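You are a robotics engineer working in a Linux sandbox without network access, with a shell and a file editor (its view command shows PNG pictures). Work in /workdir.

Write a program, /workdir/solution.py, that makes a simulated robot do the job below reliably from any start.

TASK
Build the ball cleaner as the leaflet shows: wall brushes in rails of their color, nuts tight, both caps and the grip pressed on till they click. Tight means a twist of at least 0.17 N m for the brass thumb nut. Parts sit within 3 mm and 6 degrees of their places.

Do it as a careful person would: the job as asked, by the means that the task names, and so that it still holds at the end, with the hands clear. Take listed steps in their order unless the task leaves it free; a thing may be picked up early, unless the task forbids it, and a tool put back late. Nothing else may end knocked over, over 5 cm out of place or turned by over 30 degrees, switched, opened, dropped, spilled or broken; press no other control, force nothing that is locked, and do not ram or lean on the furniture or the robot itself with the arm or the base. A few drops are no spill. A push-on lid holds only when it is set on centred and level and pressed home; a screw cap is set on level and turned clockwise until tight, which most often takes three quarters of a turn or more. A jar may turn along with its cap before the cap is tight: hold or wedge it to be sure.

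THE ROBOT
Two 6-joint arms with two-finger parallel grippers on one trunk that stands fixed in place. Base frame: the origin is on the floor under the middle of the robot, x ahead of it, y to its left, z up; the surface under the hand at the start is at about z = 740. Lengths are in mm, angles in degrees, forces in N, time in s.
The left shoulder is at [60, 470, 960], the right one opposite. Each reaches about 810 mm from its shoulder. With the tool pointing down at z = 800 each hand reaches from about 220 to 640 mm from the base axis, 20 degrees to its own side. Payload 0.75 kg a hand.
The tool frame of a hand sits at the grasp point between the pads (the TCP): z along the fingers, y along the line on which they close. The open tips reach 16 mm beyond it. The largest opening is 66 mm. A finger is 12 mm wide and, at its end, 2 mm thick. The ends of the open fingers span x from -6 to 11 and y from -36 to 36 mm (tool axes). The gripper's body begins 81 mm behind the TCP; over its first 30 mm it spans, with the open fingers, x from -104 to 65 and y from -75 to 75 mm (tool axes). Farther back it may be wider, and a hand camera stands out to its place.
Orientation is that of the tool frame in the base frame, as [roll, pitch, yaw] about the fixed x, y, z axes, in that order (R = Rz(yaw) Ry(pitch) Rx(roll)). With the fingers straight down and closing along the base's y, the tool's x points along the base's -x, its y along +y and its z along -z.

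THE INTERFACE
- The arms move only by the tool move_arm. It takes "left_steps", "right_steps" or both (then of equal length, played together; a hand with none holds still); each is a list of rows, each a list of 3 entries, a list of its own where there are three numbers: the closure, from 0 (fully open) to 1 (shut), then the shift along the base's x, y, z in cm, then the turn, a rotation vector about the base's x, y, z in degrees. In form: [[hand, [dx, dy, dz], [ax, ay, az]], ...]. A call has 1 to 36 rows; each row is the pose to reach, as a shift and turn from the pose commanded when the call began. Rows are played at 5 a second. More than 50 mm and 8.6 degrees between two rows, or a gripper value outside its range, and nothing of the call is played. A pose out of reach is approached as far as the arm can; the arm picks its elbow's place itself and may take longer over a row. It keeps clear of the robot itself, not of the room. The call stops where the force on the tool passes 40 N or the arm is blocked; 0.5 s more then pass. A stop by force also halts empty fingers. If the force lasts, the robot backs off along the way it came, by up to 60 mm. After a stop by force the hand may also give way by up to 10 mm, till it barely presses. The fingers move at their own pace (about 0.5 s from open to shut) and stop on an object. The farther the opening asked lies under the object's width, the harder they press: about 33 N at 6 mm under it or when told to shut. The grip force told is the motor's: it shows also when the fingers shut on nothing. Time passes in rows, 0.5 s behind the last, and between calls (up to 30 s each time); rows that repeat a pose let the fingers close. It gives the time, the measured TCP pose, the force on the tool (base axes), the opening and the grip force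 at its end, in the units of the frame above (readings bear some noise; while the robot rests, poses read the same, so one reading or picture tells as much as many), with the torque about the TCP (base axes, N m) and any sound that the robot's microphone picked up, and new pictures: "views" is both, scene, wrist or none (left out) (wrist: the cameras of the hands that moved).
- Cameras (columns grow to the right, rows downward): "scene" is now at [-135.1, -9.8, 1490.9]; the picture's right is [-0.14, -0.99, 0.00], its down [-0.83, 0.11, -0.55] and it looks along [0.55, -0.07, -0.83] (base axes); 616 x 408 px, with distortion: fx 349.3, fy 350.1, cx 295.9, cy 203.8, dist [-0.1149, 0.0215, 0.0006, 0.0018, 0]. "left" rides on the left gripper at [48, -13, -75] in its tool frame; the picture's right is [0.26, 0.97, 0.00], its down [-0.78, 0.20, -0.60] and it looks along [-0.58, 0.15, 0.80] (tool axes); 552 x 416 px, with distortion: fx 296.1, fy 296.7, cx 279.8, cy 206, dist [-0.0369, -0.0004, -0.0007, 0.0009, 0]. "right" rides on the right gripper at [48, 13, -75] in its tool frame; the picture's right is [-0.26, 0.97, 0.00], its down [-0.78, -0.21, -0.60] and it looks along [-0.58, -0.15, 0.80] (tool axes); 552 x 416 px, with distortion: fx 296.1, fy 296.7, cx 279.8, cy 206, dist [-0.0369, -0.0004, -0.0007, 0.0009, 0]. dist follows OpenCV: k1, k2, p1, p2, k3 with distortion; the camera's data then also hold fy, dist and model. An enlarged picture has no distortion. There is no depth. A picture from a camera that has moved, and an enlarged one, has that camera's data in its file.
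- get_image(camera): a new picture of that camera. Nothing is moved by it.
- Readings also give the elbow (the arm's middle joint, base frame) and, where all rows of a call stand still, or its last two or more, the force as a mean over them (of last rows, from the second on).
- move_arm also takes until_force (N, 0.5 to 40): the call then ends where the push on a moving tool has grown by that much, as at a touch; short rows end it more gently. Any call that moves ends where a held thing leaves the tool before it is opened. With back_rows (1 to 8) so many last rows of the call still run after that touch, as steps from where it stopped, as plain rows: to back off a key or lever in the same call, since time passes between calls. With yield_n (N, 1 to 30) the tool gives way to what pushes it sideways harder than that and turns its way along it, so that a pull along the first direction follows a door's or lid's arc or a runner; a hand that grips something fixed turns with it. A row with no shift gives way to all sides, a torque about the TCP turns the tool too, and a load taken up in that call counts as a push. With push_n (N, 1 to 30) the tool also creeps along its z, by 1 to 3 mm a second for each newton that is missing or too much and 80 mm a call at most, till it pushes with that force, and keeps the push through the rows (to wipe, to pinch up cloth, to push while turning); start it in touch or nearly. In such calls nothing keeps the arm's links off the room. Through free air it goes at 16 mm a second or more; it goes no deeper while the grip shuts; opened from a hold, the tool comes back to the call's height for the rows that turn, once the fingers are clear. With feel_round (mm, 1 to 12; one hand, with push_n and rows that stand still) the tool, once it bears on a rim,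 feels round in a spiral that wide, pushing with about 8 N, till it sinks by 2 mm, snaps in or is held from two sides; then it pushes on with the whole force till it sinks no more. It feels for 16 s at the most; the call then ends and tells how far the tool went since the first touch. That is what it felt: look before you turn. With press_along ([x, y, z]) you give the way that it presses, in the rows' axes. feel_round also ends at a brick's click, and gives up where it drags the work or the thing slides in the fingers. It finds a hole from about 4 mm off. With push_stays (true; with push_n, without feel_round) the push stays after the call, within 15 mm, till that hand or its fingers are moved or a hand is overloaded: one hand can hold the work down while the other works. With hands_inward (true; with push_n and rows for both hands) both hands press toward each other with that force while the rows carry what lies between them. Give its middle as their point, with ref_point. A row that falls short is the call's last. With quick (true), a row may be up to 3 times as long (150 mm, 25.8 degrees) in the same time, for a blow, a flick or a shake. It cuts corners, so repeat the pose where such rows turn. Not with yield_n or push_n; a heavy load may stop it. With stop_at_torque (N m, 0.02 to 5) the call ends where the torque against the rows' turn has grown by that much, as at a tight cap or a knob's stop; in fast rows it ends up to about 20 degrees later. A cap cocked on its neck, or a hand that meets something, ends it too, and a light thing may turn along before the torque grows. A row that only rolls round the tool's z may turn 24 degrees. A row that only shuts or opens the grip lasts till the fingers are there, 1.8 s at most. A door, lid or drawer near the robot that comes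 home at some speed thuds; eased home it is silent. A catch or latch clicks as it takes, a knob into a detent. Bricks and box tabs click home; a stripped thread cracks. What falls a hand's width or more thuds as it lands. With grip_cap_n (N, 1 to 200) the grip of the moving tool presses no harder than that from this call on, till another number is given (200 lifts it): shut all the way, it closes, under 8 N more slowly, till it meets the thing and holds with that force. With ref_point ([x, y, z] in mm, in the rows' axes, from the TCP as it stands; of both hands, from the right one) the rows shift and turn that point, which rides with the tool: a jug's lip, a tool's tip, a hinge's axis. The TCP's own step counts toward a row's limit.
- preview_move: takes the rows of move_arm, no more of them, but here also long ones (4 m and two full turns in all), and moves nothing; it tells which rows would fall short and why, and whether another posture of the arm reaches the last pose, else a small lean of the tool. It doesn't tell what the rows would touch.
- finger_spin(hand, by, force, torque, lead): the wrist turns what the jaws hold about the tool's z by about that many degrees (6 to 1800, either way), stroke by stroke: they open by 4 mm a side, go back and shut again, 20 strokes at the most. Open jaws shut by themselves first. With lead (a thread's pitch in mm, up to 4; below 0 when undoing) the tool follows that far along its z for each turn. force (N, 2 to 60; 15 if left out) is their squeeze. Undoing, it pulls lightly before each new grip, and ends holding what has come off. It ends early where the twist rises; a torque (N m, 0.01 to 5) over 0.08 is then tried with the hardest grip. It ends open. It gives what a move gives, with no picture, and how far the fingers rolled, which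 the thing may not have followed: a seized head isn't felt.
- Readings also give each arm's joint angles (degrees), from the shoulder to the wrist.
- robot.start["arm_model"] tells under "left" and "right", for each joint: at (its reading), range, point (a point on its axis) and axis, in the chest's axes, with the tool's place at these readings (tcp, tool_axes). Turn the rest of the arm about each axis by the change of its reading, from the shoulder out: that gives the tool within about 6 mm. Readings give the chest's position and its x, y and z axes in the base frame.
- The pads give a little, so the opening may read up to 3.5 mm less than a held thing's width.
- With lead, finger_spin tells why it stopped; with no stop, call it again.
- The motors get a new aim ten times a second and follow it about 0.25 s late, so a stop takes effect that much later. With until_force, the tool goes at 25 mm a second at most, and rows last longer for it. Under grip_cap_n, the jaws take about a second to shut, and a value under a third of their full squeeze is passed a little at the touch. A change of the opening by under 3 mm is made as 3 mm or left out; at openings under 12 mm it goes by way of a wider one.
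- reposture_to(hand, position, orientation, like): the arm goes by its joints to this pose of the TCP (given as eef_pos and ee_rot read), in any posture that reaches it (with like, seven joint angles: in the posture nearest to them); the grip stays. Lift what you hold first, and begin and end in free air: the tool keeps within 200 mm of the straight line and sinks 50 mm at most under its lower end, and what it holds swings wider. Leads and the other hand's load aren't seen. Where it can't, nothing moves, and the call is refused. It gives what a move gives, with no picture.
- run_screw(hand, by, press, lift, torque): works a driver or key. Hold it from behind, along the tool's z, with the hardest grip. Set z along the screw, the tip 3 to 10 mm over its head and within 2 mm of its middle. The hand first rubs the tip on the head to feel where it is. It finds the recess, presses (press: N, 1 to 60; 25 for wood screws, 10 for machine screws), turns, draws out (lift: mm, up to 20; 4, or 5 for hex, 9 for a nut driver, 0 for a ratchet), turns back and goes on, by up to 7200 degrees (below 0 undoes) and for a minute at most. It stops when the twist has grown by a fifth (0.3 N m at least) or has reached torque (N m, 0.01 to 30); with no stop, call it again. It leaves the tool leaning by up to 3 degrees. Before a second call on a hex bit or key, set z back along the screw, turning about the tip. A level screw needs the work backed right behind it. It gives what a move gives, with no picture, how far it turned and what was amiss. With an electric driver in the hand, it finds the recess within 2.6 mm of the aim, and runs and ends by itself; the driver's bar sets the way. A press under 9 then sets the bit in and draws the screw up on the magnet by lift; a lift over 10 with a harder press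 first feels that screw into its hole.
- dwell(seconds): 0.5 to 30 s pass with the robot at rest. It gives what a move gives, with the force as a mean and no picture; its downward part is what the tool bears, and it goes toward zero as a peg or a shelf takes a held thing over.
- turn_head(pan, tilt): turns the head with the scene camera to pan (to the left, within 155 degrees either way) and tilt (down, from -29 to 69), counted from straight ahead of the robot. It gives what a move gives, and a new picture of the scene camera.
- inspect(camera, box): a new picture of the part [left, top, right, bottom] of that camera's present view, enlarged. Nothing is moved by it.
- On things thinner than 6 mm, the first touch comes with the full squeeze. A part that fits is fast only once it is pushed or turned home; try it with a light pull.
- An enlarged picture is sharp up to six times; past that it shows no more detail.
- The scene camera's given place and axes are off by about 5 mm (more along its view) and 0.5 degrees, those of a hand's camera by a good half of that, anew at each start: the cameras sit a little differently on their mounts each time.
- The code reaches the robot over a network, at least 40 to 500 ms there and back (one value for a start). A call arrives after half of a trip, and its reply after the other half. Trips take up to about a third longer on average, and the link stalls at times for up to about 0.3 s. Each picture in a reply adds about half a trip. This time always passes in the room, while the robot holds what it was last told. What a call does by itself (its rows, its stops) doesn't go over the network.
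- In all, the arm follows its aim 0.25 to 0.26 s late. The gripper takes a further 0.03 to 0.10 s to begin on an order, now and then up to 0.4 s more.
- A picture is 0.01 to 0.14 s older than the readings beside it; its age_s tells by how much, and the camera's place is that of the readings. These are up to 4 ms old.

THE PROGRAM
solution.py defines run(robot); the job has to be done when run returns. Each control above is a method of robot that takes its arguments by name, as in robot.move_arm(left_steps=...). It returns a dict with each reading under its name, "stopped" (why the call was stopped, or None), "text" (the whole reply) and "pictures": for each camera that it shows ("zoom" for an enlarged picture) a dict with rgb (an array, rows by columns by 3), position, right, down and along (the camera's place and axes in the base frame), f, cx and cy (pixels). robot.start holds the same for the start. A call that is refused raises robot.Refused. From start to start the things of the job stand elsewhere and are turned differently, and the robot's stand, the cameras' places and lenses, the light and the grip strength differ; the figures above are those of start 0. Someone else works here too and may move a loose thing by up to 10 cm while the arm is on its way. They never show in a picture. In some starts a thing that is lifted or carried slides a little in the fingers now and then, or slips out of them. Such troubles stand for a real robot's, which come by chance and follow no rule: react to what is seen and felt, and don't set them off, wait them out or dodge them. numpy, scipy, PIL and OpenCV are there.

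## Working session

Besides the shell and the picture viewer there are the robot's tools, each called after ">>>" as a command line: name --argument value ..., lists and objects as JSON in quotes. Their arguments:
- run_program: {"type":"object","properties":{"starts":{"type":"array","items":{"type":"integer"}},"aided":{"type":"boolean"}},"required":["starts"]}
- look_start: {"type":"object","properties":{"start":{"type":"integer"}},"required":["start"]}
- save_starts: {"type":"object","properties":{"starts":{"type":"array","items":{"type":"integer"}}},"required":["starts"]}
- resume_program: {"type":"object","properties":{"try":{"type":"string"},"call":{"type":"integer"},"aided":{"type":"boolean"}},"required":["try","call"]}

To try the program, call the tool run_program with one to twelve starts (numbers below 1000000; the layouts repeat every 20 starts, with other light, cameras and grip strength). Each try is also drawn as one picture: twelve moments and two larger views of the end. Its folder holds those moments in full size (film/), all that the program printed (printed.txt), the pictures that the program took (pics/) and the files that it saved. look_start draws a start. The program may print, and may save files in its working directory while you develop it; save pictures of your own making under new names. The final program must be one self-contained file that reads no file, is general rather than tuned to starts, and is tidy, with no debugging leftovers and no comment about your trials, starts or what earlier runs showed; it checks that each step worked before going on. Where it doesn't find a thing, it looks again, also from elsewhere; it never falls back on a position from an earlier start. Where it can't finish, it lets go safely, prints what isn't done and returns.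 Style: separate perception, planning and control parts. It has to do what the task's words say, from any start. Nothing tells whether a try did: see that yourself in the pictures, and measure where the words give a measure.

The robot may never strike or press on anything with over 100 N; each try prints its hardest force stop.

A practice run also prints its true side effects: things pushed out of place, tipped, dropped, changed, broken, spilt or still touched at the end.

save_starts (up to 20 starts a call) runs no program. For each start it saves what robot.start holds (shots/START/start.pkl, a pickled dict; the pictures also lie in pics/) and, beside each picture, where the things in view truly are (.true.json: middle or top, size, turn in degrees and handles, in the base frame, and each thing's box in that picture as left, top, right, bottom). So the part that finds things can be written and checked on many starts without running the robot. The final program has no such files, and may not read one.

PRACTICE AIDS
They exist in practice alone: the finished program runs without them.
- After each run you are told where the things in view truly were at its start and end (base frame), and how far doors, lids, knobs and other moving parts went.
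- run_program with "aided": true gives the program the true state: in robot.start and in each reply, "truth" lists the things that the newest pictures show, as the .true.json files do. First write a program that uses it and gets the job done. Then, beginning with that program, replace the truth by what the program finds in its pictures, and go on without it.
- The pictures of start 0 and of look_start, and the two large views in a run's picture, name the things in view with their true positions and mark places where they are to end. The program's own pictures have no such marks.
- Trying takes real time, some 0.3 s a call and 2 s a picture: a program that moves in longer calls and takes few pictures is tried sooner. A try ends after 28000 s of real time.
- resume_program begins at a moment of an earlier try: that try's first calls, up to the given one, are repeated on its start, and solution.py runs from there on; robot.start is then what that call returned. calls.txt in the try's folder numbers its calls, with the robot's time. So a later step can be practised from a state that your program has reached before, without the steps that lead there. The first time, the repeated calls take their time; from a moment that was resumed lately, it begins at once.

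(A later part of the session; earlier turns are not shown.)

```bash
cd /workdir; cat src/ea_plan.py
```

```text
# =============================================================================
# Planning: where each part goes, and how it is held on the way
# =============================================================================


class Halt(Exception):
    """Something cannot be done; the text says what."""


class Mishap(Halt):
    """Something did not go as expected, and is worth another try."""


class Grasp:
    """How a part is held: the fingers close along the y of a frame on it, and lean about that.

    `flat` faces also fix its turn in the fingers. Dear grasps open less, to get into tight places.
    """

    def __init__(self, frame, lean, width, flat, cost):
        self.lean, self.width, self.flat, self.cost = lean, width, flat, cost
        self.frame, self.tool = frame, frame @ hand_pose((0, 0, 0), 0, lean)
        self.opening = min(OPEN, width + (18 if cost < 7.5 else 11)) if width else 0

    def moved(self, offset):
        return Grasp(offset @ self.frame, self.lean, self.width, self.flat, self.cost)


class Place(namedtuple("Place", "base seat entry leave rest")):
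    """A seat on a base; a part meets it at the height `entry`, is brought down to `leave` and stays at `rest`."""

    @property
    def pose(self):
        return self.base.pose @ self.seat

    def offset_of(self, part):
        """How far a part is from the seat, along the axes of the base."""
        return (inverse(self.base.pose) @ part.pose - self.seat)[:3, 3]

    def tool_for(self, part, height, aside=(0, 0)):
        """The tool's pose that holds a part at a height over the seat."""
        return self.base.pose @ pose((*aside, height)) @ self.seat @ inverse(part.local)


TURNS = yaws(20)
USUAL_LEANS = (0, 10, 18, 26, 34, 42)
# A part that lies on its side or on its head is taken and turned up with any lean.
ANY_LEANS = range(-180, 180, 10)
SIDE_LEANS = (-90, -63, -50, -40, -25, 50, 63, 90)


def grasps(spots, width, flat=False, leans=USUAL_LEANS, best=0):
    """Grasps at spots that are given as (spot, yaw, cost)."""
    return [Grasp(upright(*spot, yaw), lean, width, flat, cost + abs(lean - best) / 10)
            for spot, yaw, cost in spots for lean in leans]


def all_round(height, cost=0):
    return [((0, 0, height), yaw, cost) for yaw in range(0, 360, 20)]


def end_grasps(spot, length, step):
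    """Grasps across the length of a part that lies on its side."""
    return [Grasp(upright(*spot, yaw) @ pose(rotation=turn((side, 0, 0))), 0, length, True, 16)
            for yaw in range(10, 370, step) for side in (-90, 90)]


def round_grasps(height, width, fallen_height, length):
    """Grasps on a round part: the usual ones, and dearer ones for when it has fallen over."""
    return grasps(all_round(height), width) + grasps(all_round(fallen_height, 4), width, leans=ANY_LEANS) \
        + end_grasps((0, 0, length / 2), length, 20)


BRUSH_GRASPS = grasps([((-1, 0, 55), 0, 0), ((1, 0, 55), 180, 3)], 40, True, (-20, -10, *USUAL_LEANS), 18) \
    + grasps([((-3.5, 0, z), yaw, 6) for z in (54, 6) for yaw in (0, 180)], 40, True, ANY_LEANS[4:-3]) \
    + end_grasps((-3.5, 0, 30), 60, 10)
# The ring is taken by its band: best next to an ear, which the hand's camera then sees, and deep in the fingers.
RING_GRASPS = grasps([((*polar(75, ear + side * 20), height), ear + side * 110, 0.8 * height)
                      for ear in EARS for side in (-1, 1) for height in (0, 2.5, 4.5, 6)], 9, True) \
    + grasps([((*polar(75, angle), 2), angle + side, 6) for angle in range(-180, 180, 10) for side in (-90, 90)
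              if np.abs(angle - EARS).min() > 15], 9, True, (-30, -15, 0, 15, 30, 42))
GRASPS = {
    "floor brush": grasps(all_round(20), 23),
    "red wall brush": BRUSH_GRASPS,
    "blue wall brush": BRUSH_GRASPS,
    "rotor": grasps(all_round(60), 12) + grasps(all_round(55, 4), 12, leans=SIDE_LEANS),
    "seal ring": RING_GRASPS,
    "lid": grasps([((*PORT, 13), yaw, cost) for yaw, cost in ((30, 0), (-30, 0), (0, 1), (150, 2), (-150, 2))], 49),
    "nut": round_grasps(11, 25, 10, 17),
    "port cap": round_grasps(9, 58, 5, 13),
    "bushing": round_grasps(15, 30, 11, 19),
    "crank": grasps([((0, -16, 9), -90, 0), ((0, -16, 9), 90, 3)], 22.5, True)
    + grasps([((*CRANK_PIN, 25), yaw, 6) for yaw in (0, 180)], 8, leans=ANY_LEANS[4:-3]),
    "shaft cap": round_grasps(9, 20.6, 7, 15.5),
    "grip": round_grasps(22, 21.6, 22, 40),
}
# The wrist turns a nut about the tool's own axis.
SPIN_HEIGHT = 11.5
SPINS = grasps([((*polar(-PINCH[0], yaw), SPIN_HEIGHT), yaw, 0) for yaw in range(0, 360, 20)], 25, leans=(0,))
TUB_BY_WALL = grasps([((-74.5, 0, 68), yaw, cost) for yaw, cost in ((-90, 0), (90, 0.5))], 9, True, (15, 26, 34))
TUB_BY_POST = grasps([((0, 0, 44), yaw, 0) for yaw in (-90, 90)], 8, leans=(0, 10, 18))
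TUB_BY_PORT = grasps([((*PORT, RIM + 18), yaw, 0) for yaw in range(0, 360, 30)], 49)
TUB_BY_CAP = grasps([((*PORT, RIM + 23), yaw, 0) for yaw in range(0, 360, 30)], 58)


def pokes(part):
    """Ways to set shut fingertips on the top of a part."""
    return grasps(all_round(part.model.high[2] + TIP), 0, leans=(0, 10))


def swivels(grip):
    """Grasps in which the grip can tip along with the crank that it stands on."""
    return grasps([((0, 0, 22), side + off - yaw_of(grip.local), abs(off) / 5)
                   for side in (-90, 90) for off in (0, -20, 20)], 21.6, leans=(0, 10))


# A step sets a part on the first free seat of its base, and leaves it "loose", "pressed" or "screwed".
Step = namedtuple("Step", "part base seats entry leave finish")
LEAFLET = [
    Step("floor brush", "tub", [upright(z=FLOOR)], POST_TOP - FLOOR, 0, "loose"),
    *[Step(f"{colour} wall brush", "tub", [upright(*polar(62.75, angle), FLOOR, angle)
                                           for angle in RAILS if RAILS[angle] == colour], RAIL_TOP - FLOOR, 25, "loose")
      for colour in ("red", "blue", "red", "blue")],
    Step("rotor", "tub", [upright(z=40)], POST_TOP - 40, 0, "loose"),
    Step("seal ring", "tub", [upright(z=RIM)], STUD_TOP - RIM, 9, "loose"),
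    Step("lid", "tub", [upright(z=RIM + 5)], STUD_TOP - RIM - 5, 1, "loose"),
    *[Step("nut", "tub", [upright(*at, RIM + 10) for at in STUDS], STUD_TOP - RIM - 10, 7, "screwed")] * 3,
    Step("port cap", "lid", [upright(*PORT, 9)], 8, 1, "pressed"),
    Step("bushing", "lid", [upright(z=-1.5)], 46.5, 0, "loose"),
    Step("crank", "rotor", [upright(z=69)], 18.5, 0, "loose"),
    Step("grip", "crank", [upright(*CRANK_PIN, CRANK_TOP)], 25, 7, "pressed"),
    Step("shaft cap", "rotor", [upright(z=81)], 6.5, 2.5, "pressed"),
]
# Here both hands reach all of the tub from straight above.
WORKPLACE = upright(292, -35, 0, 6)
FAR = 80
BARE_TABLE = Area((385, 0), (100, 360))
SETBACK = 8
# A held part is first looked at this far over the entry of its seat.
HOVER = 32


def handy(tool):
    """Tells whether a hand points downward, with its fingers about level with each other and its body over the table."""
    return tool[2, 2] < -0.42 and abs(tool[2, 1]) < 0.35 and apply(tool, PALM_CORNERS)[:, 2].min() > TABLE_HEIGHT - 6


def style(thing, arm, grasp):
    """What matters of a hold: with a round thing, not the side from which it is taken."""
    return arm, grasp if thing.period else (grasp.width, *grasp.tool[2].round(2))


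class Planner:
    """Chooses the arm, the grasp and the seat, within reach and clear of all things."""

    def __init__(self, arms, scene):
        self.arms, self.scene = arms, scene

    def clear(self, tool, opening, but):
        """Tells whether the hand at a pose is free of the trunk, the table and all things but one."""
        lumps = [(lump, tool @ at) for lump, at in fingers(opening)] + [(lump, tool) for lump in PALM]
        corners = np.vstack([apply(at, lump.vertices) for lump, at in lumps])
        bearers = [bearer for bearer in self.scene.bearers if bearer.name in ("board", "lid") and bearer is not but]
        if TRUNK.meets(corners, 20) or np.any(corners[:, 2] < self.scene.support(corners[:, :2], bearers).max(0) - 2.5):
            return False
        points = np.vstack([np.zeros((0, 3))] + [apply(thing.pose, thing.model.points) for thing in self.scene.things
                                                 if thing is not but and thing.name != "board"])
        points = points[np.linalg.norm(points - tool[:3, 3], axis=1) < 180]
        return not any(lump.meets(apply(inverse(at), points), 1.5) for lump, at in lumps)

    def reaches(self, arm, tool):
        """Tells whether an arm reaches a pose with its wrist neither straight nor rolled to its end."""
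        joints = arm.posture(tool) if arm.stretch(tool) < arm.REACH - 6 and arm.bend(tool) > 15 else None
        return joints is not None and abs(joints[5]) < 165 and abs(joints[3]) < 100 and joints[4] > 10

    def workable(self, arm, tool, rise, opening, but):
        """Tells whether an arm can come straight down to a pose from some height, and has not often failed to."""
        return arm.failures(tool) < 2 and self.reaches(arm, lifted(tool, rise)) and self.reaches(arm, tool) \
            and self.clear(tool, opening, but)

    def awkwardness(self, arm, tool):
        """A cost for turning the wrist far, for holding it straight, for reaching far and for earlier setbacks."""
        away = tool[:3, 3] - arm.shoulder
        twist = wrap(yaw_of(tool @ DOWN) - np.degrees(np.arctan2(away[1], away[0])))
        return (twist / 130) ** 2 + (22 / (arm.bend(tool) + 1)) ** 2 + (arm.stretch(tool) / 600) ** 4 \
            + SETBACK * arm.failures(tool)

    def holds(self, thing, where, choices):
        """Yields the workable styles of some grasps on a thing at a pose as (cost, arm, grasp), best first."""
        ranked = [(grasp.cost + self.awkwardness(arm, where @ grasp.tool), arm, grasp)
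                  for grasp in choices if handy(where @ grasp.tool) for arm in self.arms]
        found = set()
        for cost, arm, grasp in sorted(ranked, key=lambda entry: entry[0]):
            if style(thing, arm, grasp) not in found \
                    and self.workable(arm, where @ grasp.tool, 50, grasp.opening, thing):
                found.add(style(thing, arm, grasp))
                yield cost, arm, grasp

    def hold(self, thing, choices):
        """The best arm and grasp for a thing where it stands."""
        for _, arm, grasp in self.holds(thing, thing.pose, choices):
            return arm, grasp
        raise Mishap(f"no hand can reach the {thing.name}")

    def handles(self, distance):
        """The grasps by which the tub, with what is on it by now, is drawn over a distance."""
        riders = [thing.name for thing in self.scene.things if thing.rides_on(self.scene.tub)]
        if "lid" in riders:
            return TUB_BY_CAP if "port cap" in riders else TUB_BY_PORT
        return TUB_BY_WALL if riders or distance > FAR else TUB_BY_POST

    def delivery(self, arm, part, grasp, places, limit=np.inf):
        """The cost and the first of some places that suits a part that is held in some way, or None."""
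        turned = [(rank, place._replace(seat=place.seat @ spin))
                  for rank, place in enumerate(places) for spin in TURNS[:1 if part.period else None]]
        ranked = [(3 * rank + self.awkwardness(arm, place.pose @ grasp.tool), place)
                  for rank, place in turned if handy(place.pose @ grasp.tool)]
        for cost, place in sorted(ranked, key=lambda entry: entry[0]):
            tool = lifted(place.pose @ grasp.tool, place.leave)
            if cost < limit and self.workable(arm, tool, place.entry + HOVER - place.leave, grasp.width + 8, part):
                return cost, place
        return None

    def direct(self, part, places):
        """The best arm and grasp to take a part to one of some places, or None."""
        best, least = None, np.inf
        for cost, arm, grasp in self.holds(part, part.pose, GRASPS[part.name]):
            if cost >= least:
                break
            found = self.delivery(arm, part, grasp, places, least - cost)
            if found:
                best, least = (arm, grasp), cost + found[0]
        return best

    def seats(self, part, step):
        """The places of a step that no other part has taken."""
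        bases = self.scene.named(step.base)
        if not bases:
            raise Mishap(f"the {step.base} is not in sight")
        rest = 0 if step.finish == "loose" else step.leave
        places = [Place(bases[0], seat, step.entry, step.leave, rest) for seat in step.seats]
        return [place for place in places if not any(
            twin is not part and twin.parent is place.base and np.linalg.norm(place.offset_of(twin)[:2]) < 15
            for twin in self.scene.named(part.name))]

    def sitting_poses(self, part, step):
        """The poses that a part may have once it is set on one of its seats."""
        return [lifted(place.pose, height) for place in (self.seats(part, step) if self.scene.named(step.base) else ())
                for height in {0, place.leave}]

    def stops(self, part, poses):
        """Places all over the bare table with room for a hand and for a part in one of some poses."""
        spots = grid(BARE_TABLE, 40)
        size = np.abs(np.r_[part.model.low[:2], part.model.high[:2]]).max()
        for thing in self.scene.things:
            if thing is not part:
                local = apply(inverse(thing.pose), np.insert(spots, 2, thing.pose[2, 3], axis=1))
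                outside = np.maximum(np.maximum(thing.model.low - local, local - thing.model.high), 0)
                spots = spots[np.linalg.norm(outside, axis=1) > size + (20 if thing.name == "board" else 45)]
        apart = []
        for spot in sorted(spots, key=lambda spot: abs(spot[1] - WORKPLACE[1, 3])):
            if all(np.linalg.norm(spot - other) > 75 for other in apart):
                apart.append(spot)
        return [Place(self.scene.table, upright(*spot, 0, yaw) @ rest, 0, 0, 0) for rest in poses
                for spot in apart for yaw in range(0, 360, 45 if part.period or abs(rest[2, 2]) < 0.999 else 360)]

    def stages(self, part, places):
        """Yields the stops from which a part gets on to some places: in one move, then in two, and so on."""
        stops, choices = self.stops(part, rests(part.name)), GRASPS[part.name]
        styles = {style(part, arm, grasp): (arm, grasp) for arm in self.arms for grasp in choices}
        while places:
            onward = {key for key, (arm, grasp) in styles.items() if self.delivery(arm, part, grasp, places)}
            useful = [grasp for grasp in choices if any(style(part, arm, grasp) in onward for arm in self.arms)]
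            places, farther = [], []
            for stop in stops:
                if any(style(part, *hold[1:]) in onward for hold in self.holds(part, stop.pose, useful)):
                    places.append(stop)
                    yield stop
                else:
                    farther.append(stop)
            stops, styles = farther, {key: hold for key, hold in styles.items() if key not in onward}

    def detour(self, part, holds, places):
        """One of some arms and grasps, and a stop on the way to some places; with no places, any stop will do.

        A wall brush that gets nowhere from the side that it lies on is stood on end, to tip onto the other one.
        """
        on_bristles = part.name in WALL_BRUSHES and part.pose[2, 0] > 0.5
        on_end = self.stops(part, [pose((0, 0, 1.2), turn((0, 22, 0))) if on_bristles else np.eye(4)])
        stops = chain(self.stages(part, places), on_end, self.stages(part, on_end)) if places \
            else self.stops(part, rests(part.name))
        for stop in stops if holds else ():
            for arm, grasp in holds:
                found = self.delivery(arm, part, grasp, [stop], SETBACK)
                if found:
                    return arm, grasp, found[1]
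        raise Mishap(f"no hand can bring the {part.name} to its place")

    def pick(self, part, step):
        """The arm and the grasp that take a part to its seat, or else to a stop on the way there."""
        places = self.seats(part, step)
        return self.direct(part, places) or self.detour(
            part, [hold[1:] for hold in self.holds(part, part.pose, GRASPS[part.name])], places)[:2]

    def place(self, arm, part, places):
        """Where to bring a held part: to one of some places if its grasp will do, else to a stop."""
        found = self.delivery(arm, part, part.grasp, places)
        return found[1] if found else self.detour(part, [(arm, part.grasp)], places)[2]

    def seat_of(self, part, step):
        """The place of a step in which a part sits, or is as deep as it goes before it is made fast, or None."""
        for place in self.seats(part, step) if part.parent else ():
            off = inverse(place.pose) @ part.pose
            if np.linalg.norm(off[:2, 3]) < 2.7 and -4 < off[2, 3] < place.rest + (4.7 if place.rest else 2.7) \
                    and tilt_of(off) < 12 and (not part.period or abs(yaw_of(off)) < 5.5):
                return place
        return None

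    def crank_error(self, crank):
        """By how much the crank points off its way in the leaflet."""
        return abs(yaw_of(inverse(self.scene.tub.pose) @ crank.pose))

    def lookouts(self, spots):
        """Yields for each of some spots an arm, the pose from which its camera looks down on it, and the spot."""
        for spot in spots:
            arm = max(self.arms, key=lambda arm: arm.sign * spot[1])
            away = spot - arm.shoulder[:2]
            goals = [hand_pose((*spot, TABLE_HEIGHT), np.degrees(np.arctan2(away[1], away[0])), lean)
                     @ pose((25, 0, -190)) for lean in (0, 15, 30)]
            for goal in [goal for goal in goals if self.workable(arm, goal, 0, OPEN, None)][:1]:
                yield arm, goal, spot
```

```bash
cd /workdir; cat src/f_control.py src/h_job.py
```

```text
# =============================================================================
# Control: moving two soft arms
# =============================================================================

FULL_SQUEEZE = 200


class Arm:
    """One arm: its readings, its estimated tool and camera, and the aim that its motors hold.

    A joint sags from its aim and rests anywhere within a friction band, so the aim has to lead it.
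    Each move also scatters a little, so where the aim lies is learnt over several moves.
    """

    BAND = np.array([0.23, 0.74, 0.35, 0.04, 0.12, 0.17])
    SCATTER = 0.12
    SAG = np.array([0, 0.23, 0.2, 1.3, 1.3, 0]) / 100
    STIFFNESS = np.array([1.35, 3.9, 3.8, 0.8, 1.0, 0.25])
    READ_STIFFNESS = np.array([1.5, 2.0, 2.0, 0.45, 0.45, 0.25])
    REACH = 588.0

    def __init__(self, side, start, belief):
        self.side, self.sign = side, 1 if side == "left" else -1
        chest = pose(start["chest position"], np.transpose(start["chest axes"]))
        self.chain = Chain(start["arm_model"][side], chest)
        self.shoulder = self.chain.points[1]
        # Whether the last joint counts clockwise or the other way, as seen along the fingers.
        self.sense = np.sign(self.chain.axes[5] @ self.chain.tool[:3, 2])
        self.linkage = Linkage(belief, self.chain, self.chain.rest)
        self.read(start)
        self.tool = Frame(belief, self.linkage, np.eye(4), spread(1.5, 1.5, 2, 0.5, 0.5, 0.5))
        mount = inverse(self.reading) @ Picture(start["pictures"][side]).read
        self.camera = Frame(belief, self.tool, mount, spread(3, 3, 3, 0.4, 0.4, 0.4))
        self.opening = self.width
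        # The poses to which something has kept the tool from going.
        self.setbacks = []
        self.lose_aim()

    def read(self, reply):
        def value(name):
            return np.array(reply[f"{self.side}_{name}"], float)

        self.reading = pose(value("eef_pos"), Rotation.from_euler("xyz", value("ee_rot"), True).as_matrix())
        self.force, self.torque = value("force"), value("torque")
        self.width, self.squeeze = float(value("grip_width")), float(value("gripper_force"))
        rounded_joints = value("joint angles")[Chain.JOINTS]
        joints = self.chain.solve(self.reading, rounded_joints)
        self.joints = rounded_joints if joints is None else joints
        self.linkage.read(self.joints)

    @property
    def closure(self):
        return float(np.clip(1 - self.opening / OPEN, 0, 1))

    @property
    def twist(self):
        """The torque with which the hand turns something clockwise."""
        return -self.torque @ self.reading[:3, 2]

    def lose_aim(self):
        """Guesses the aim anew after the robot has changed it by itself."""
        self.aim, self.unsure = self.joints + self.slack(), np.full(6, 0.4 ** 2)

    def learn_aim(self, moved, lead):
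        """Takes in a free move: each joint that slid trails the aim by its lead."""
        slid = (np.abs(moved) > 0.1) & (np.abs(lead) > 0.01)
        slack = np.where(slid, lead, np.clip(self.aim - self.joints, -self.BAND, self.BAND))
        self.unsure = self.unsure + (0.02 + 0.01 * np.linalg.norm(moved[:5])) ** 2
        gain = self.unsure / (self.unsure + self.SCATTER ** 2)
        self.aim = self.aim + gain * (self.joints + slack - self.aim)
        self.unsure *= 1 - gain * slid

    def failures(self, goal):
        return sum(alike(goal, setback, 50) for setback in self.setbacks)

    def tool_at(self, joints):
        return self.chain.links(self.linkage.true_joints(joints))[0] @ self.tool.local

    def stretch(self, goal):
        """How far the wrist is from the shoulder with the tool at this pose."""
        return np.linalg.norm(apply(goal, (0, 0, -200)) - self.shoulder)

    def bend(self, goal):
        """About how far the wrist is bent with the tool at this pose."""
        away, stretch = apply(goal, (0, 0, -200)) - self.shoulder, self.stretch(goal)
        upper, fore = np.linalg.norm(np.diff(self.chain.points[[1, 2, 4]], axis=0), axis=1)
        dip = np.arccos(np.clip((fore ** 2 + stretch ** 2 - upper ** 2) / (2 * fore * stretch), -1, 1)) \
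            - np.arcsin(away[2] / stretch)
        forearm = np.r_[np.cos(dip) * away[:2] / np.linalg.norm(away[:2]), -np.sin(dip)]
        return np.degrees(np.arccos(np.clip(forearm @ goal[:3, 2], -1, 1)))

    def posture(self, goal, near=None):
        """Joint readings that put the tool truly at this pose, or None."""
        joints = self.linkage.solve(goal @ inverse(self.tool.local), self.chain.guess(goal) if near is None else near)
        if near is None and joints is not None:
            joints[5] = wrap(joints[5])
        low, high = self.chain.limits.T
        margin = 1 if near is None else -1
        return joints if joints is not None and np.all((joints > low + margin) & (joints < high - margin)) else None

    def line(self, goal, start=None, partly=False):
        """Postures along a straight way of the tool from a posture to a pose, or `partly` as far as it goes."""
        way = [self.joints if start is None else start]
        first = self.tool_at(way[0])
        twist = pose_twist(inverse(first) @ goal)
        count = int(max(np.linalg.norm(twist[:3]) / 12, np.linalg.norm(twist[3:]) / 8)) + 1
        for share in np.arange(1, count + 1) / count:
            joints = self.posture(first @ twist_pose(share * twist), way[-1])
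            if joints is None and not partly:
                raise Mishap(f"the {self.side} arm cannot reach {goal[:3, 3].round()}")
            way.append(way[-1] if joints is None else joints)
        return way

    def effort(self, way, speed):
        """How many rows each stretch of a way needs at a speed in mm for each row."""
        tools = [self.chain.links(joints)[0] for joints in way]
        steps = np.array([pose_twist(inverse(a) @ b) for a, b in zip(tools, tools[1:])])
        return np.maximum(np.linalg.norm(steps[:, :3], axis=1) / speed,
                          np.linalg.norm(steps[:, 3:], axis=1) / min(7.0, speed / 2.5)) + 1e-6

    def paced(self, way, speed):
        """One posture for each row, starting and ending gently."""
        way = [way[0], *(joints for a, b in zip(way, way[1:])
                         for joints in np.linspace(a, b, int(np.abs(b - a).max() / 20) + 2)[1:])]
        rows = np.r_[0, np.cumsum(self.effort(way, speed))]
        count = int(np.ceil(rows[-1] + 1.5))
        paces = np.minimum(1, np.minimum(np.arange(count) + 1, np.arange(count)[::-1] + 0.5) / 2)
        marks = np.cumsum(paces) / paces.sum() * rows[-1]
        return np.column_stack([np.interp(marks, rows, column) for column in np.transpose(way)])

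    def leading(self, postures):
        """The aims that draw the joints through these postures against their friction."""
        aims, lead, resting = [], np.zeros(6), self.joints
        for joints in postures:
            moving = np.abs(joints - resting) > 0.05
            lead = np.where(moving, np.sign(joints - resting) * self.BAND, lead)
            resting = np.where(moving, joints, resting)
            aims.append(joints + lead)
        return aims

    def eased(self, aims):
        """Some aims, after as many more as it takes to get from the present aim to the first of them."""
        count = int(self.effort([self.aim, aims[0]], 40)[0])
        return [*np.linspace(self.aim, aims[0], count + 2)[1:-1], *aims]

    def straining(self, force):
        """How far the aim must lie beyond the joints to push with a force."""
        tool, points, axes = self.chain.links(self.joints)
        bend = np.cross(axes, tool[:3, 3] - points) @ force / 1000 / self.STIFFNESS
        return bend + np.clip(bend, -self.BAND, self.BAND)

    def slack(self):
        """How far the aim lies from the joints, as the force reading tells."""
        points, axes = self.chain.links(self.joints)[1:]
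        torques = np.r_[np.cross(axes, points[4] - points)[:3] @ self.force / 1000, axes[3:] @ self.torque]
        return -torques / self.READ_STIFFNESS

    def rows(self, aims):
        """The aims as rows of move_arm."""
        start, *tools = (self.chain.links(aim - self.SAG * self.chain.levers(aim))[0] for aim in [self.aim, *aims])
        return [[self.closure, ((tool - start)[:3, 3] / 10).tolist(),
                 turn_vector(tool[:3, :3] @ start[:3, :3].T).tolist()] for tool in tools]

    def lumps(self):
        """The arm and the hand as lumps that can hide things, with their poses."""
        points = self.chain.links(self.joints)[1]
        limbs = [(Wedge(np.vstack([points[a] + 38 * CUBE, points[b] + 38 * CUBE])), np.eye(4))
                 for a, b in ((1, 2), (2, 4))]
        return limbs + [(lump, self.tool.pose) for lump in PALM]


class Body:
    """The robot's controls; every reply updates both arms and the count of parts that clicked home."""

    def __init__(self, robot, belief):
        self.robot = robot
        self.left, self.right = self.arms = [Arm(side, robot.start, belief) for side in ("left", "right")]
        self.clicks = 0

    def call(self, control, **arguments):
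        try:
            reply = getattr(self.robot, control)(**arguments)
        except self.robot.Refused as refusal:
            raise Mishap(f"{control} was refused: {refusal}") from refusal
        if "left_eef_pos" in reply:
            for arm in self.arms:
                arm.read(reply)
        heard = str(reply.get("heard"))
        self.clicks += heard.count("snap") + heard.count("click") - heard.count("pop")
        return reply

    def play(self, tracks, **limits):
        """Plays a list of aims for each arm; returns why they were stopped, or None."""
        length = max(len(aims) for aims in tracks.values())
        tracks = {arm: list(aims) + [aims[-1]] * (length - len(aims)) for arm, aims in tracks.items()}
        first, stopped = 0, None
        while first < length and not stopped:
            last = min(length, first + 36)
            reply = self.call("move_arm", **{f"{arm.side}_steps": arm.rows(aims[first:last])
                                             for arm, aims in tracks.items()}, **limits)
            stopped = reply["stopped"] or ("out of reach" if "out of reach" in reply["text"] else None)
            for arm, aims in tracks.items():
                arm.aim = aims[last - 1]
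                if stopped:
                    arm.lose_aim()
            first = last
        return stopped

    def follow(self, ways, speed, free=True):
        """Draws the arms along ways of postures, through `free` air or not; returns why they were stopped."""
        tracks = {arm: arm.eased(arm.leading(arm.paced(way, speed))) for arm, way in ways.items()}
        before = {arm: arm.joints for arm in ways}
        stopped = self.play(tracks)
        if free and not stopped:
            for arm, way in ways.items():
                arm.learn_aim(arm.joints - before[arm], tracks[arm][-1] - way[-1])
        return stopped

    def strain(self, arm, aim):
        """Eases the aim of an arm that bears on something to a new one."""
        return self.play({arm: [*np.linspace(arm.aim, aim, 5)[1:], aim]})

    def grip(self, arm, opening):
        """Opens or shuts a hand that stands still."""
        arm.opening = min(opening, OPEN)
        self.play({arm: [arm.aim] * 3}, grip_cap_n=FULL_SQUEEZE)

    def roll(self, arm, angle, pace=22, aim=None, **limits):
        """Waits for the fingers, takes up an aim and rolls to a clockwise angle; returns why it was stopped."""
        start = arm.aim if aim is None else aim
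        end = np.r_[start[:5], arm.sense * angle]
        return self.play({arm: [arm.aim, *np.linspace(start, end, int(abs(end - start)[5] / pace) + 2)]}, **limits)


# =============================================================================
# The job: the leaflet's steps, each checked and tried again where needed
# =============================================================================

TRIES = 8
CRANK_SLACKS, CRANK_LIMIT = (2, 2.5, 3.5, 3.5), 4.5
# The tub may wander this far from the workplace before it is drawn back.
TUB_SLACK = 40


class Job:
    """Builds the ball cleaner; `fitted` lists the parts that are done, each with its step."""

    def __init__(self, robot):
        belief = Belief()
        self.body = Body(robot, belief)
        self.scene = Scene(self.body, belief)
        self.planner = Planner(self.body.arms, self.scene)
        self.skills = Skills(self.body, self.scene)
        self.fitted = []

    def views(self, last):
        """Yields shots with the area to search in each: round a spot and all over, from the head and the hands."""
        for area in [Area(last, (130, 130))] + TILES:
            yield self.scene.zoom(on_table(area, 30), 25), area
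        tub = self.scene.tub.pose[:2, 3]
        spots = [last, tub] + [tub + polar(140, angle) for angle in (0, 90, -90)] \
            + [board.pose[:2, 3] for board in self.scene.named("board")]
        for arm, goal, spot in self.planner.lookouts(spots):
            yield self.skills.peer(arm, goal), Area(spot, (110, 110))

    def find(self, thing, seats):
        """Clears the view, checks where all things are, and searches for one that is missing."""
        last = thing.pose[:2, 3]
        hints = [seat for seat in seats if np.linalg.norm(seat[:2, 3] - last) < 20]
        for survey in SURVEYS[:3]:
            self.skills.park()
            self.scene.survey(*survey)
            if thing.parent or any(self.scene.hunt(thing, *view, hints) for view in self.views(last)):
                return
        raise Halt(f"the {thing.name} is nowhere to be seen")

    def persist(self, action, thing, *step):
        """Does something with a thing, for a step of the leaflet or not, and tries it again after a mishap."""
        mishap = None
        for _ in range(TRIES):
            try:
                if mishap or not thing.parent:
                    self.find(thing, self.planner.sitting_poses(thing, *step) if step else [])
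                    self.fetch(self.scene.tub, TUB_SLACK)
                return action(thing, *step)
            except Mishap as trouble:
                print(f"Trouble: {trouble}.")
                mishap = trouble
        raise Halt(mishap)

    def empty_hands(self):
        """Sets down on the table what the hands hold."""
        for arm in self.body.arms:
            part = self.skills.held(arm)
            if part is not None:
                self.skills.set_down(arm, part, self.planner.place(arm, part, []))

    def fetch(self, tub, slack=12):
        """Draws the tub to the workplace if it is farther from there than `slack`; a long pull also turns it."""
        goal = self.scene.table.pose @ WORKPLACE
        for _ in range(3):
            distance = np.linalg.norm((tub.pose - goal)[:2, 3])
            if tub.parent and distance > slack:
                self.empty_hands()
                arm, grasp = self.planner.hold(tub, self.planner.handles(distance))
                self.skills.drag(arm, tub, grasp, goal if distance > FAR else pose(goal[:3, 3], tub.pose[:3, :3]))

    def carry(self, part, step):
        """Takes a part to its seat, or to a stop on the way; a close look at it may end that early."""
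        arm = self.skills.holder(part)
        if arm is None:
            try:
                arm, grasp = self.planner.pick(part, step)
            except Mishap:
                part.miss()
                raise
            self.skills.approach(arm, part, grasp)
            if self.planner.seat_of(part, step) \
                    or part.name == "rotor" and self.scene.realign(self.scene.hand_shot(arm), part):
                return
            self.skills.take(arm, part)
        place = self.planner.place(arm, part, self.planner.seats(part, step))
        if place.base is self.scene.table:
            self.skills.set_down(arm, part, place)
            return
        self.skills.hover(arm, part, place)
        if not self.scene.recheck(part):
            clicks = self.body.clicks
            self.skills.insert(arm, part, place)
            part.fast = self.body.clicks > clicks
            self.skills.release(arm, part, place)
            if part.name == "rotor" and part.fallen:
                self.scene.realign(self.scene.hand_shot(arm), part)

    def press_home(self, part):
        """Presses a part on, and any other one that has come off meanwhile, until all have clicked."""
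        pressed = list(dict.fromkeys([part] + [other for other, step in self.fitted[::-1] if step.finish == "pressed"]))
        for target in pressed[:1] + pressed:
            if self.body.clicks < len(pressed) and target.name == "grip":
                arm, grasp = self.planner.hold(target, swivels(target))
                self.skills.steer(arm, target, grasp, press=True)
            elif self.body.clicks < len(pressed):
                arm, grasp = self.planner.hold(target, pokes(target))
                self.skills.poke(arm, target, grasp)
        if self.body.clicks < len(pressed):
            raise Mishap(f"the {part.name} does not click")

    def point_crank(self, grip):
        """Turns the crank by its grip until it points as in the leaflet; once it is capped, only if it must."""
        capped = any(step.part == "shaft cap" for _, step in self.fitted)
        for slack in CRANK_SLACKS[2 * capped:]:
            if self.planner.crank_error(grip.parent) > slack:
                arm, grasp = self.planner.hold(grip, swivels(grip))
                self.skills.steer(arm, grip, grasp, press=False)
        if self.planner.crank_error(grip.parent) > CRANK_LIMIT:
            raise Mishap("the crank does not point as in the leaflet")

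    def fit(self, part, step):
        """Does what is still to do for a step."""
        for _ in range(5):
            if not part.fast and (self.skills.holder(part) or not self.planner.seat_of(part, step)):
                self.carry(part, step)
        if not part.fast:
            place = self.planner.seat_of(part, step)
            if place is None:
                raise Mishap(f"the {part.name} does not sit right")
            part.ride_on(place.base)
        if step.finish == "screwed":
            arm, grasp = self.planner.hold(part, SPINS)
            place = min(self.planner.seats(part, step), key=lambda place: np.linalg.norm(place.offset_of(part)))
            self.skills.screw(arm, part, grasp, place)
        if step.finish == "pressed":
            self.press_home(part)
        if part.name == "grip":
            self.point_crank(part)

    def do(self, step):
        spare = [part for part in self.scene.kit
                 if part.name == step.part and all(part is not other for other, _ in self.fitted)]
        part = max(spare, key=lambda part: part.pose[0, 3] if part.parent else 0)
        self.persist(self.fit, part, step)
        self.fitted.append((part, step))

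    def prepare(self):
        """Finds the kit, from more sides as long as something is missing, and brings the tub within reach."""
        for arm in self.body.arms:
            self.scene.calibrate(arm, Picture(self.body.robot.start["pictures"][arm.side]))
        self.skills.park()
        for survey in SURVEYS:
            self.scene.survey(*survey)
            if not self.scene.missing:
                break
        self.persist(self.fetch, self.scene.tub)

    def check(self):
        """Points the crank anew and presses its cap anew if they need it, and looks the cleaner over."""
        for part, step in self.fitted[-2:]:
            self.persist(self.fit, part, step)
        self.skills.park()
        shot = self.scene.review(self.scene.tub)
        gone = [part.name for part, _ in self.fitted[::-1] if self.scene.measure(shot, part) is False]
        if gone:
            raise Halt(f"not to be seen in its place: {', '.join(gone)}")

    def build(self):
        self.prepare()
        for step in LEAFLET:
            self.do(step)
        self.check()

    def wind_up(self):
        """Sets down what is still held, and takes the hands out of the way."""
        for _ in range(3):
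            try:
                self.empty_hands()
                self.skills.park()
                return
            except Halt as trouble:
                print(f"Trouble: {trouble}.")


def run(robot):
    job = Job(robot)
    try:
        job.build()
        print("The ball cleaner is built.")
    except Halt as reason:
        job.wind_up()
        print(f"Stopped: {reason}.")
        for step in LEAFLET[len(job.fitted):]:
            print(f"Not done: the {step.part}.")
```

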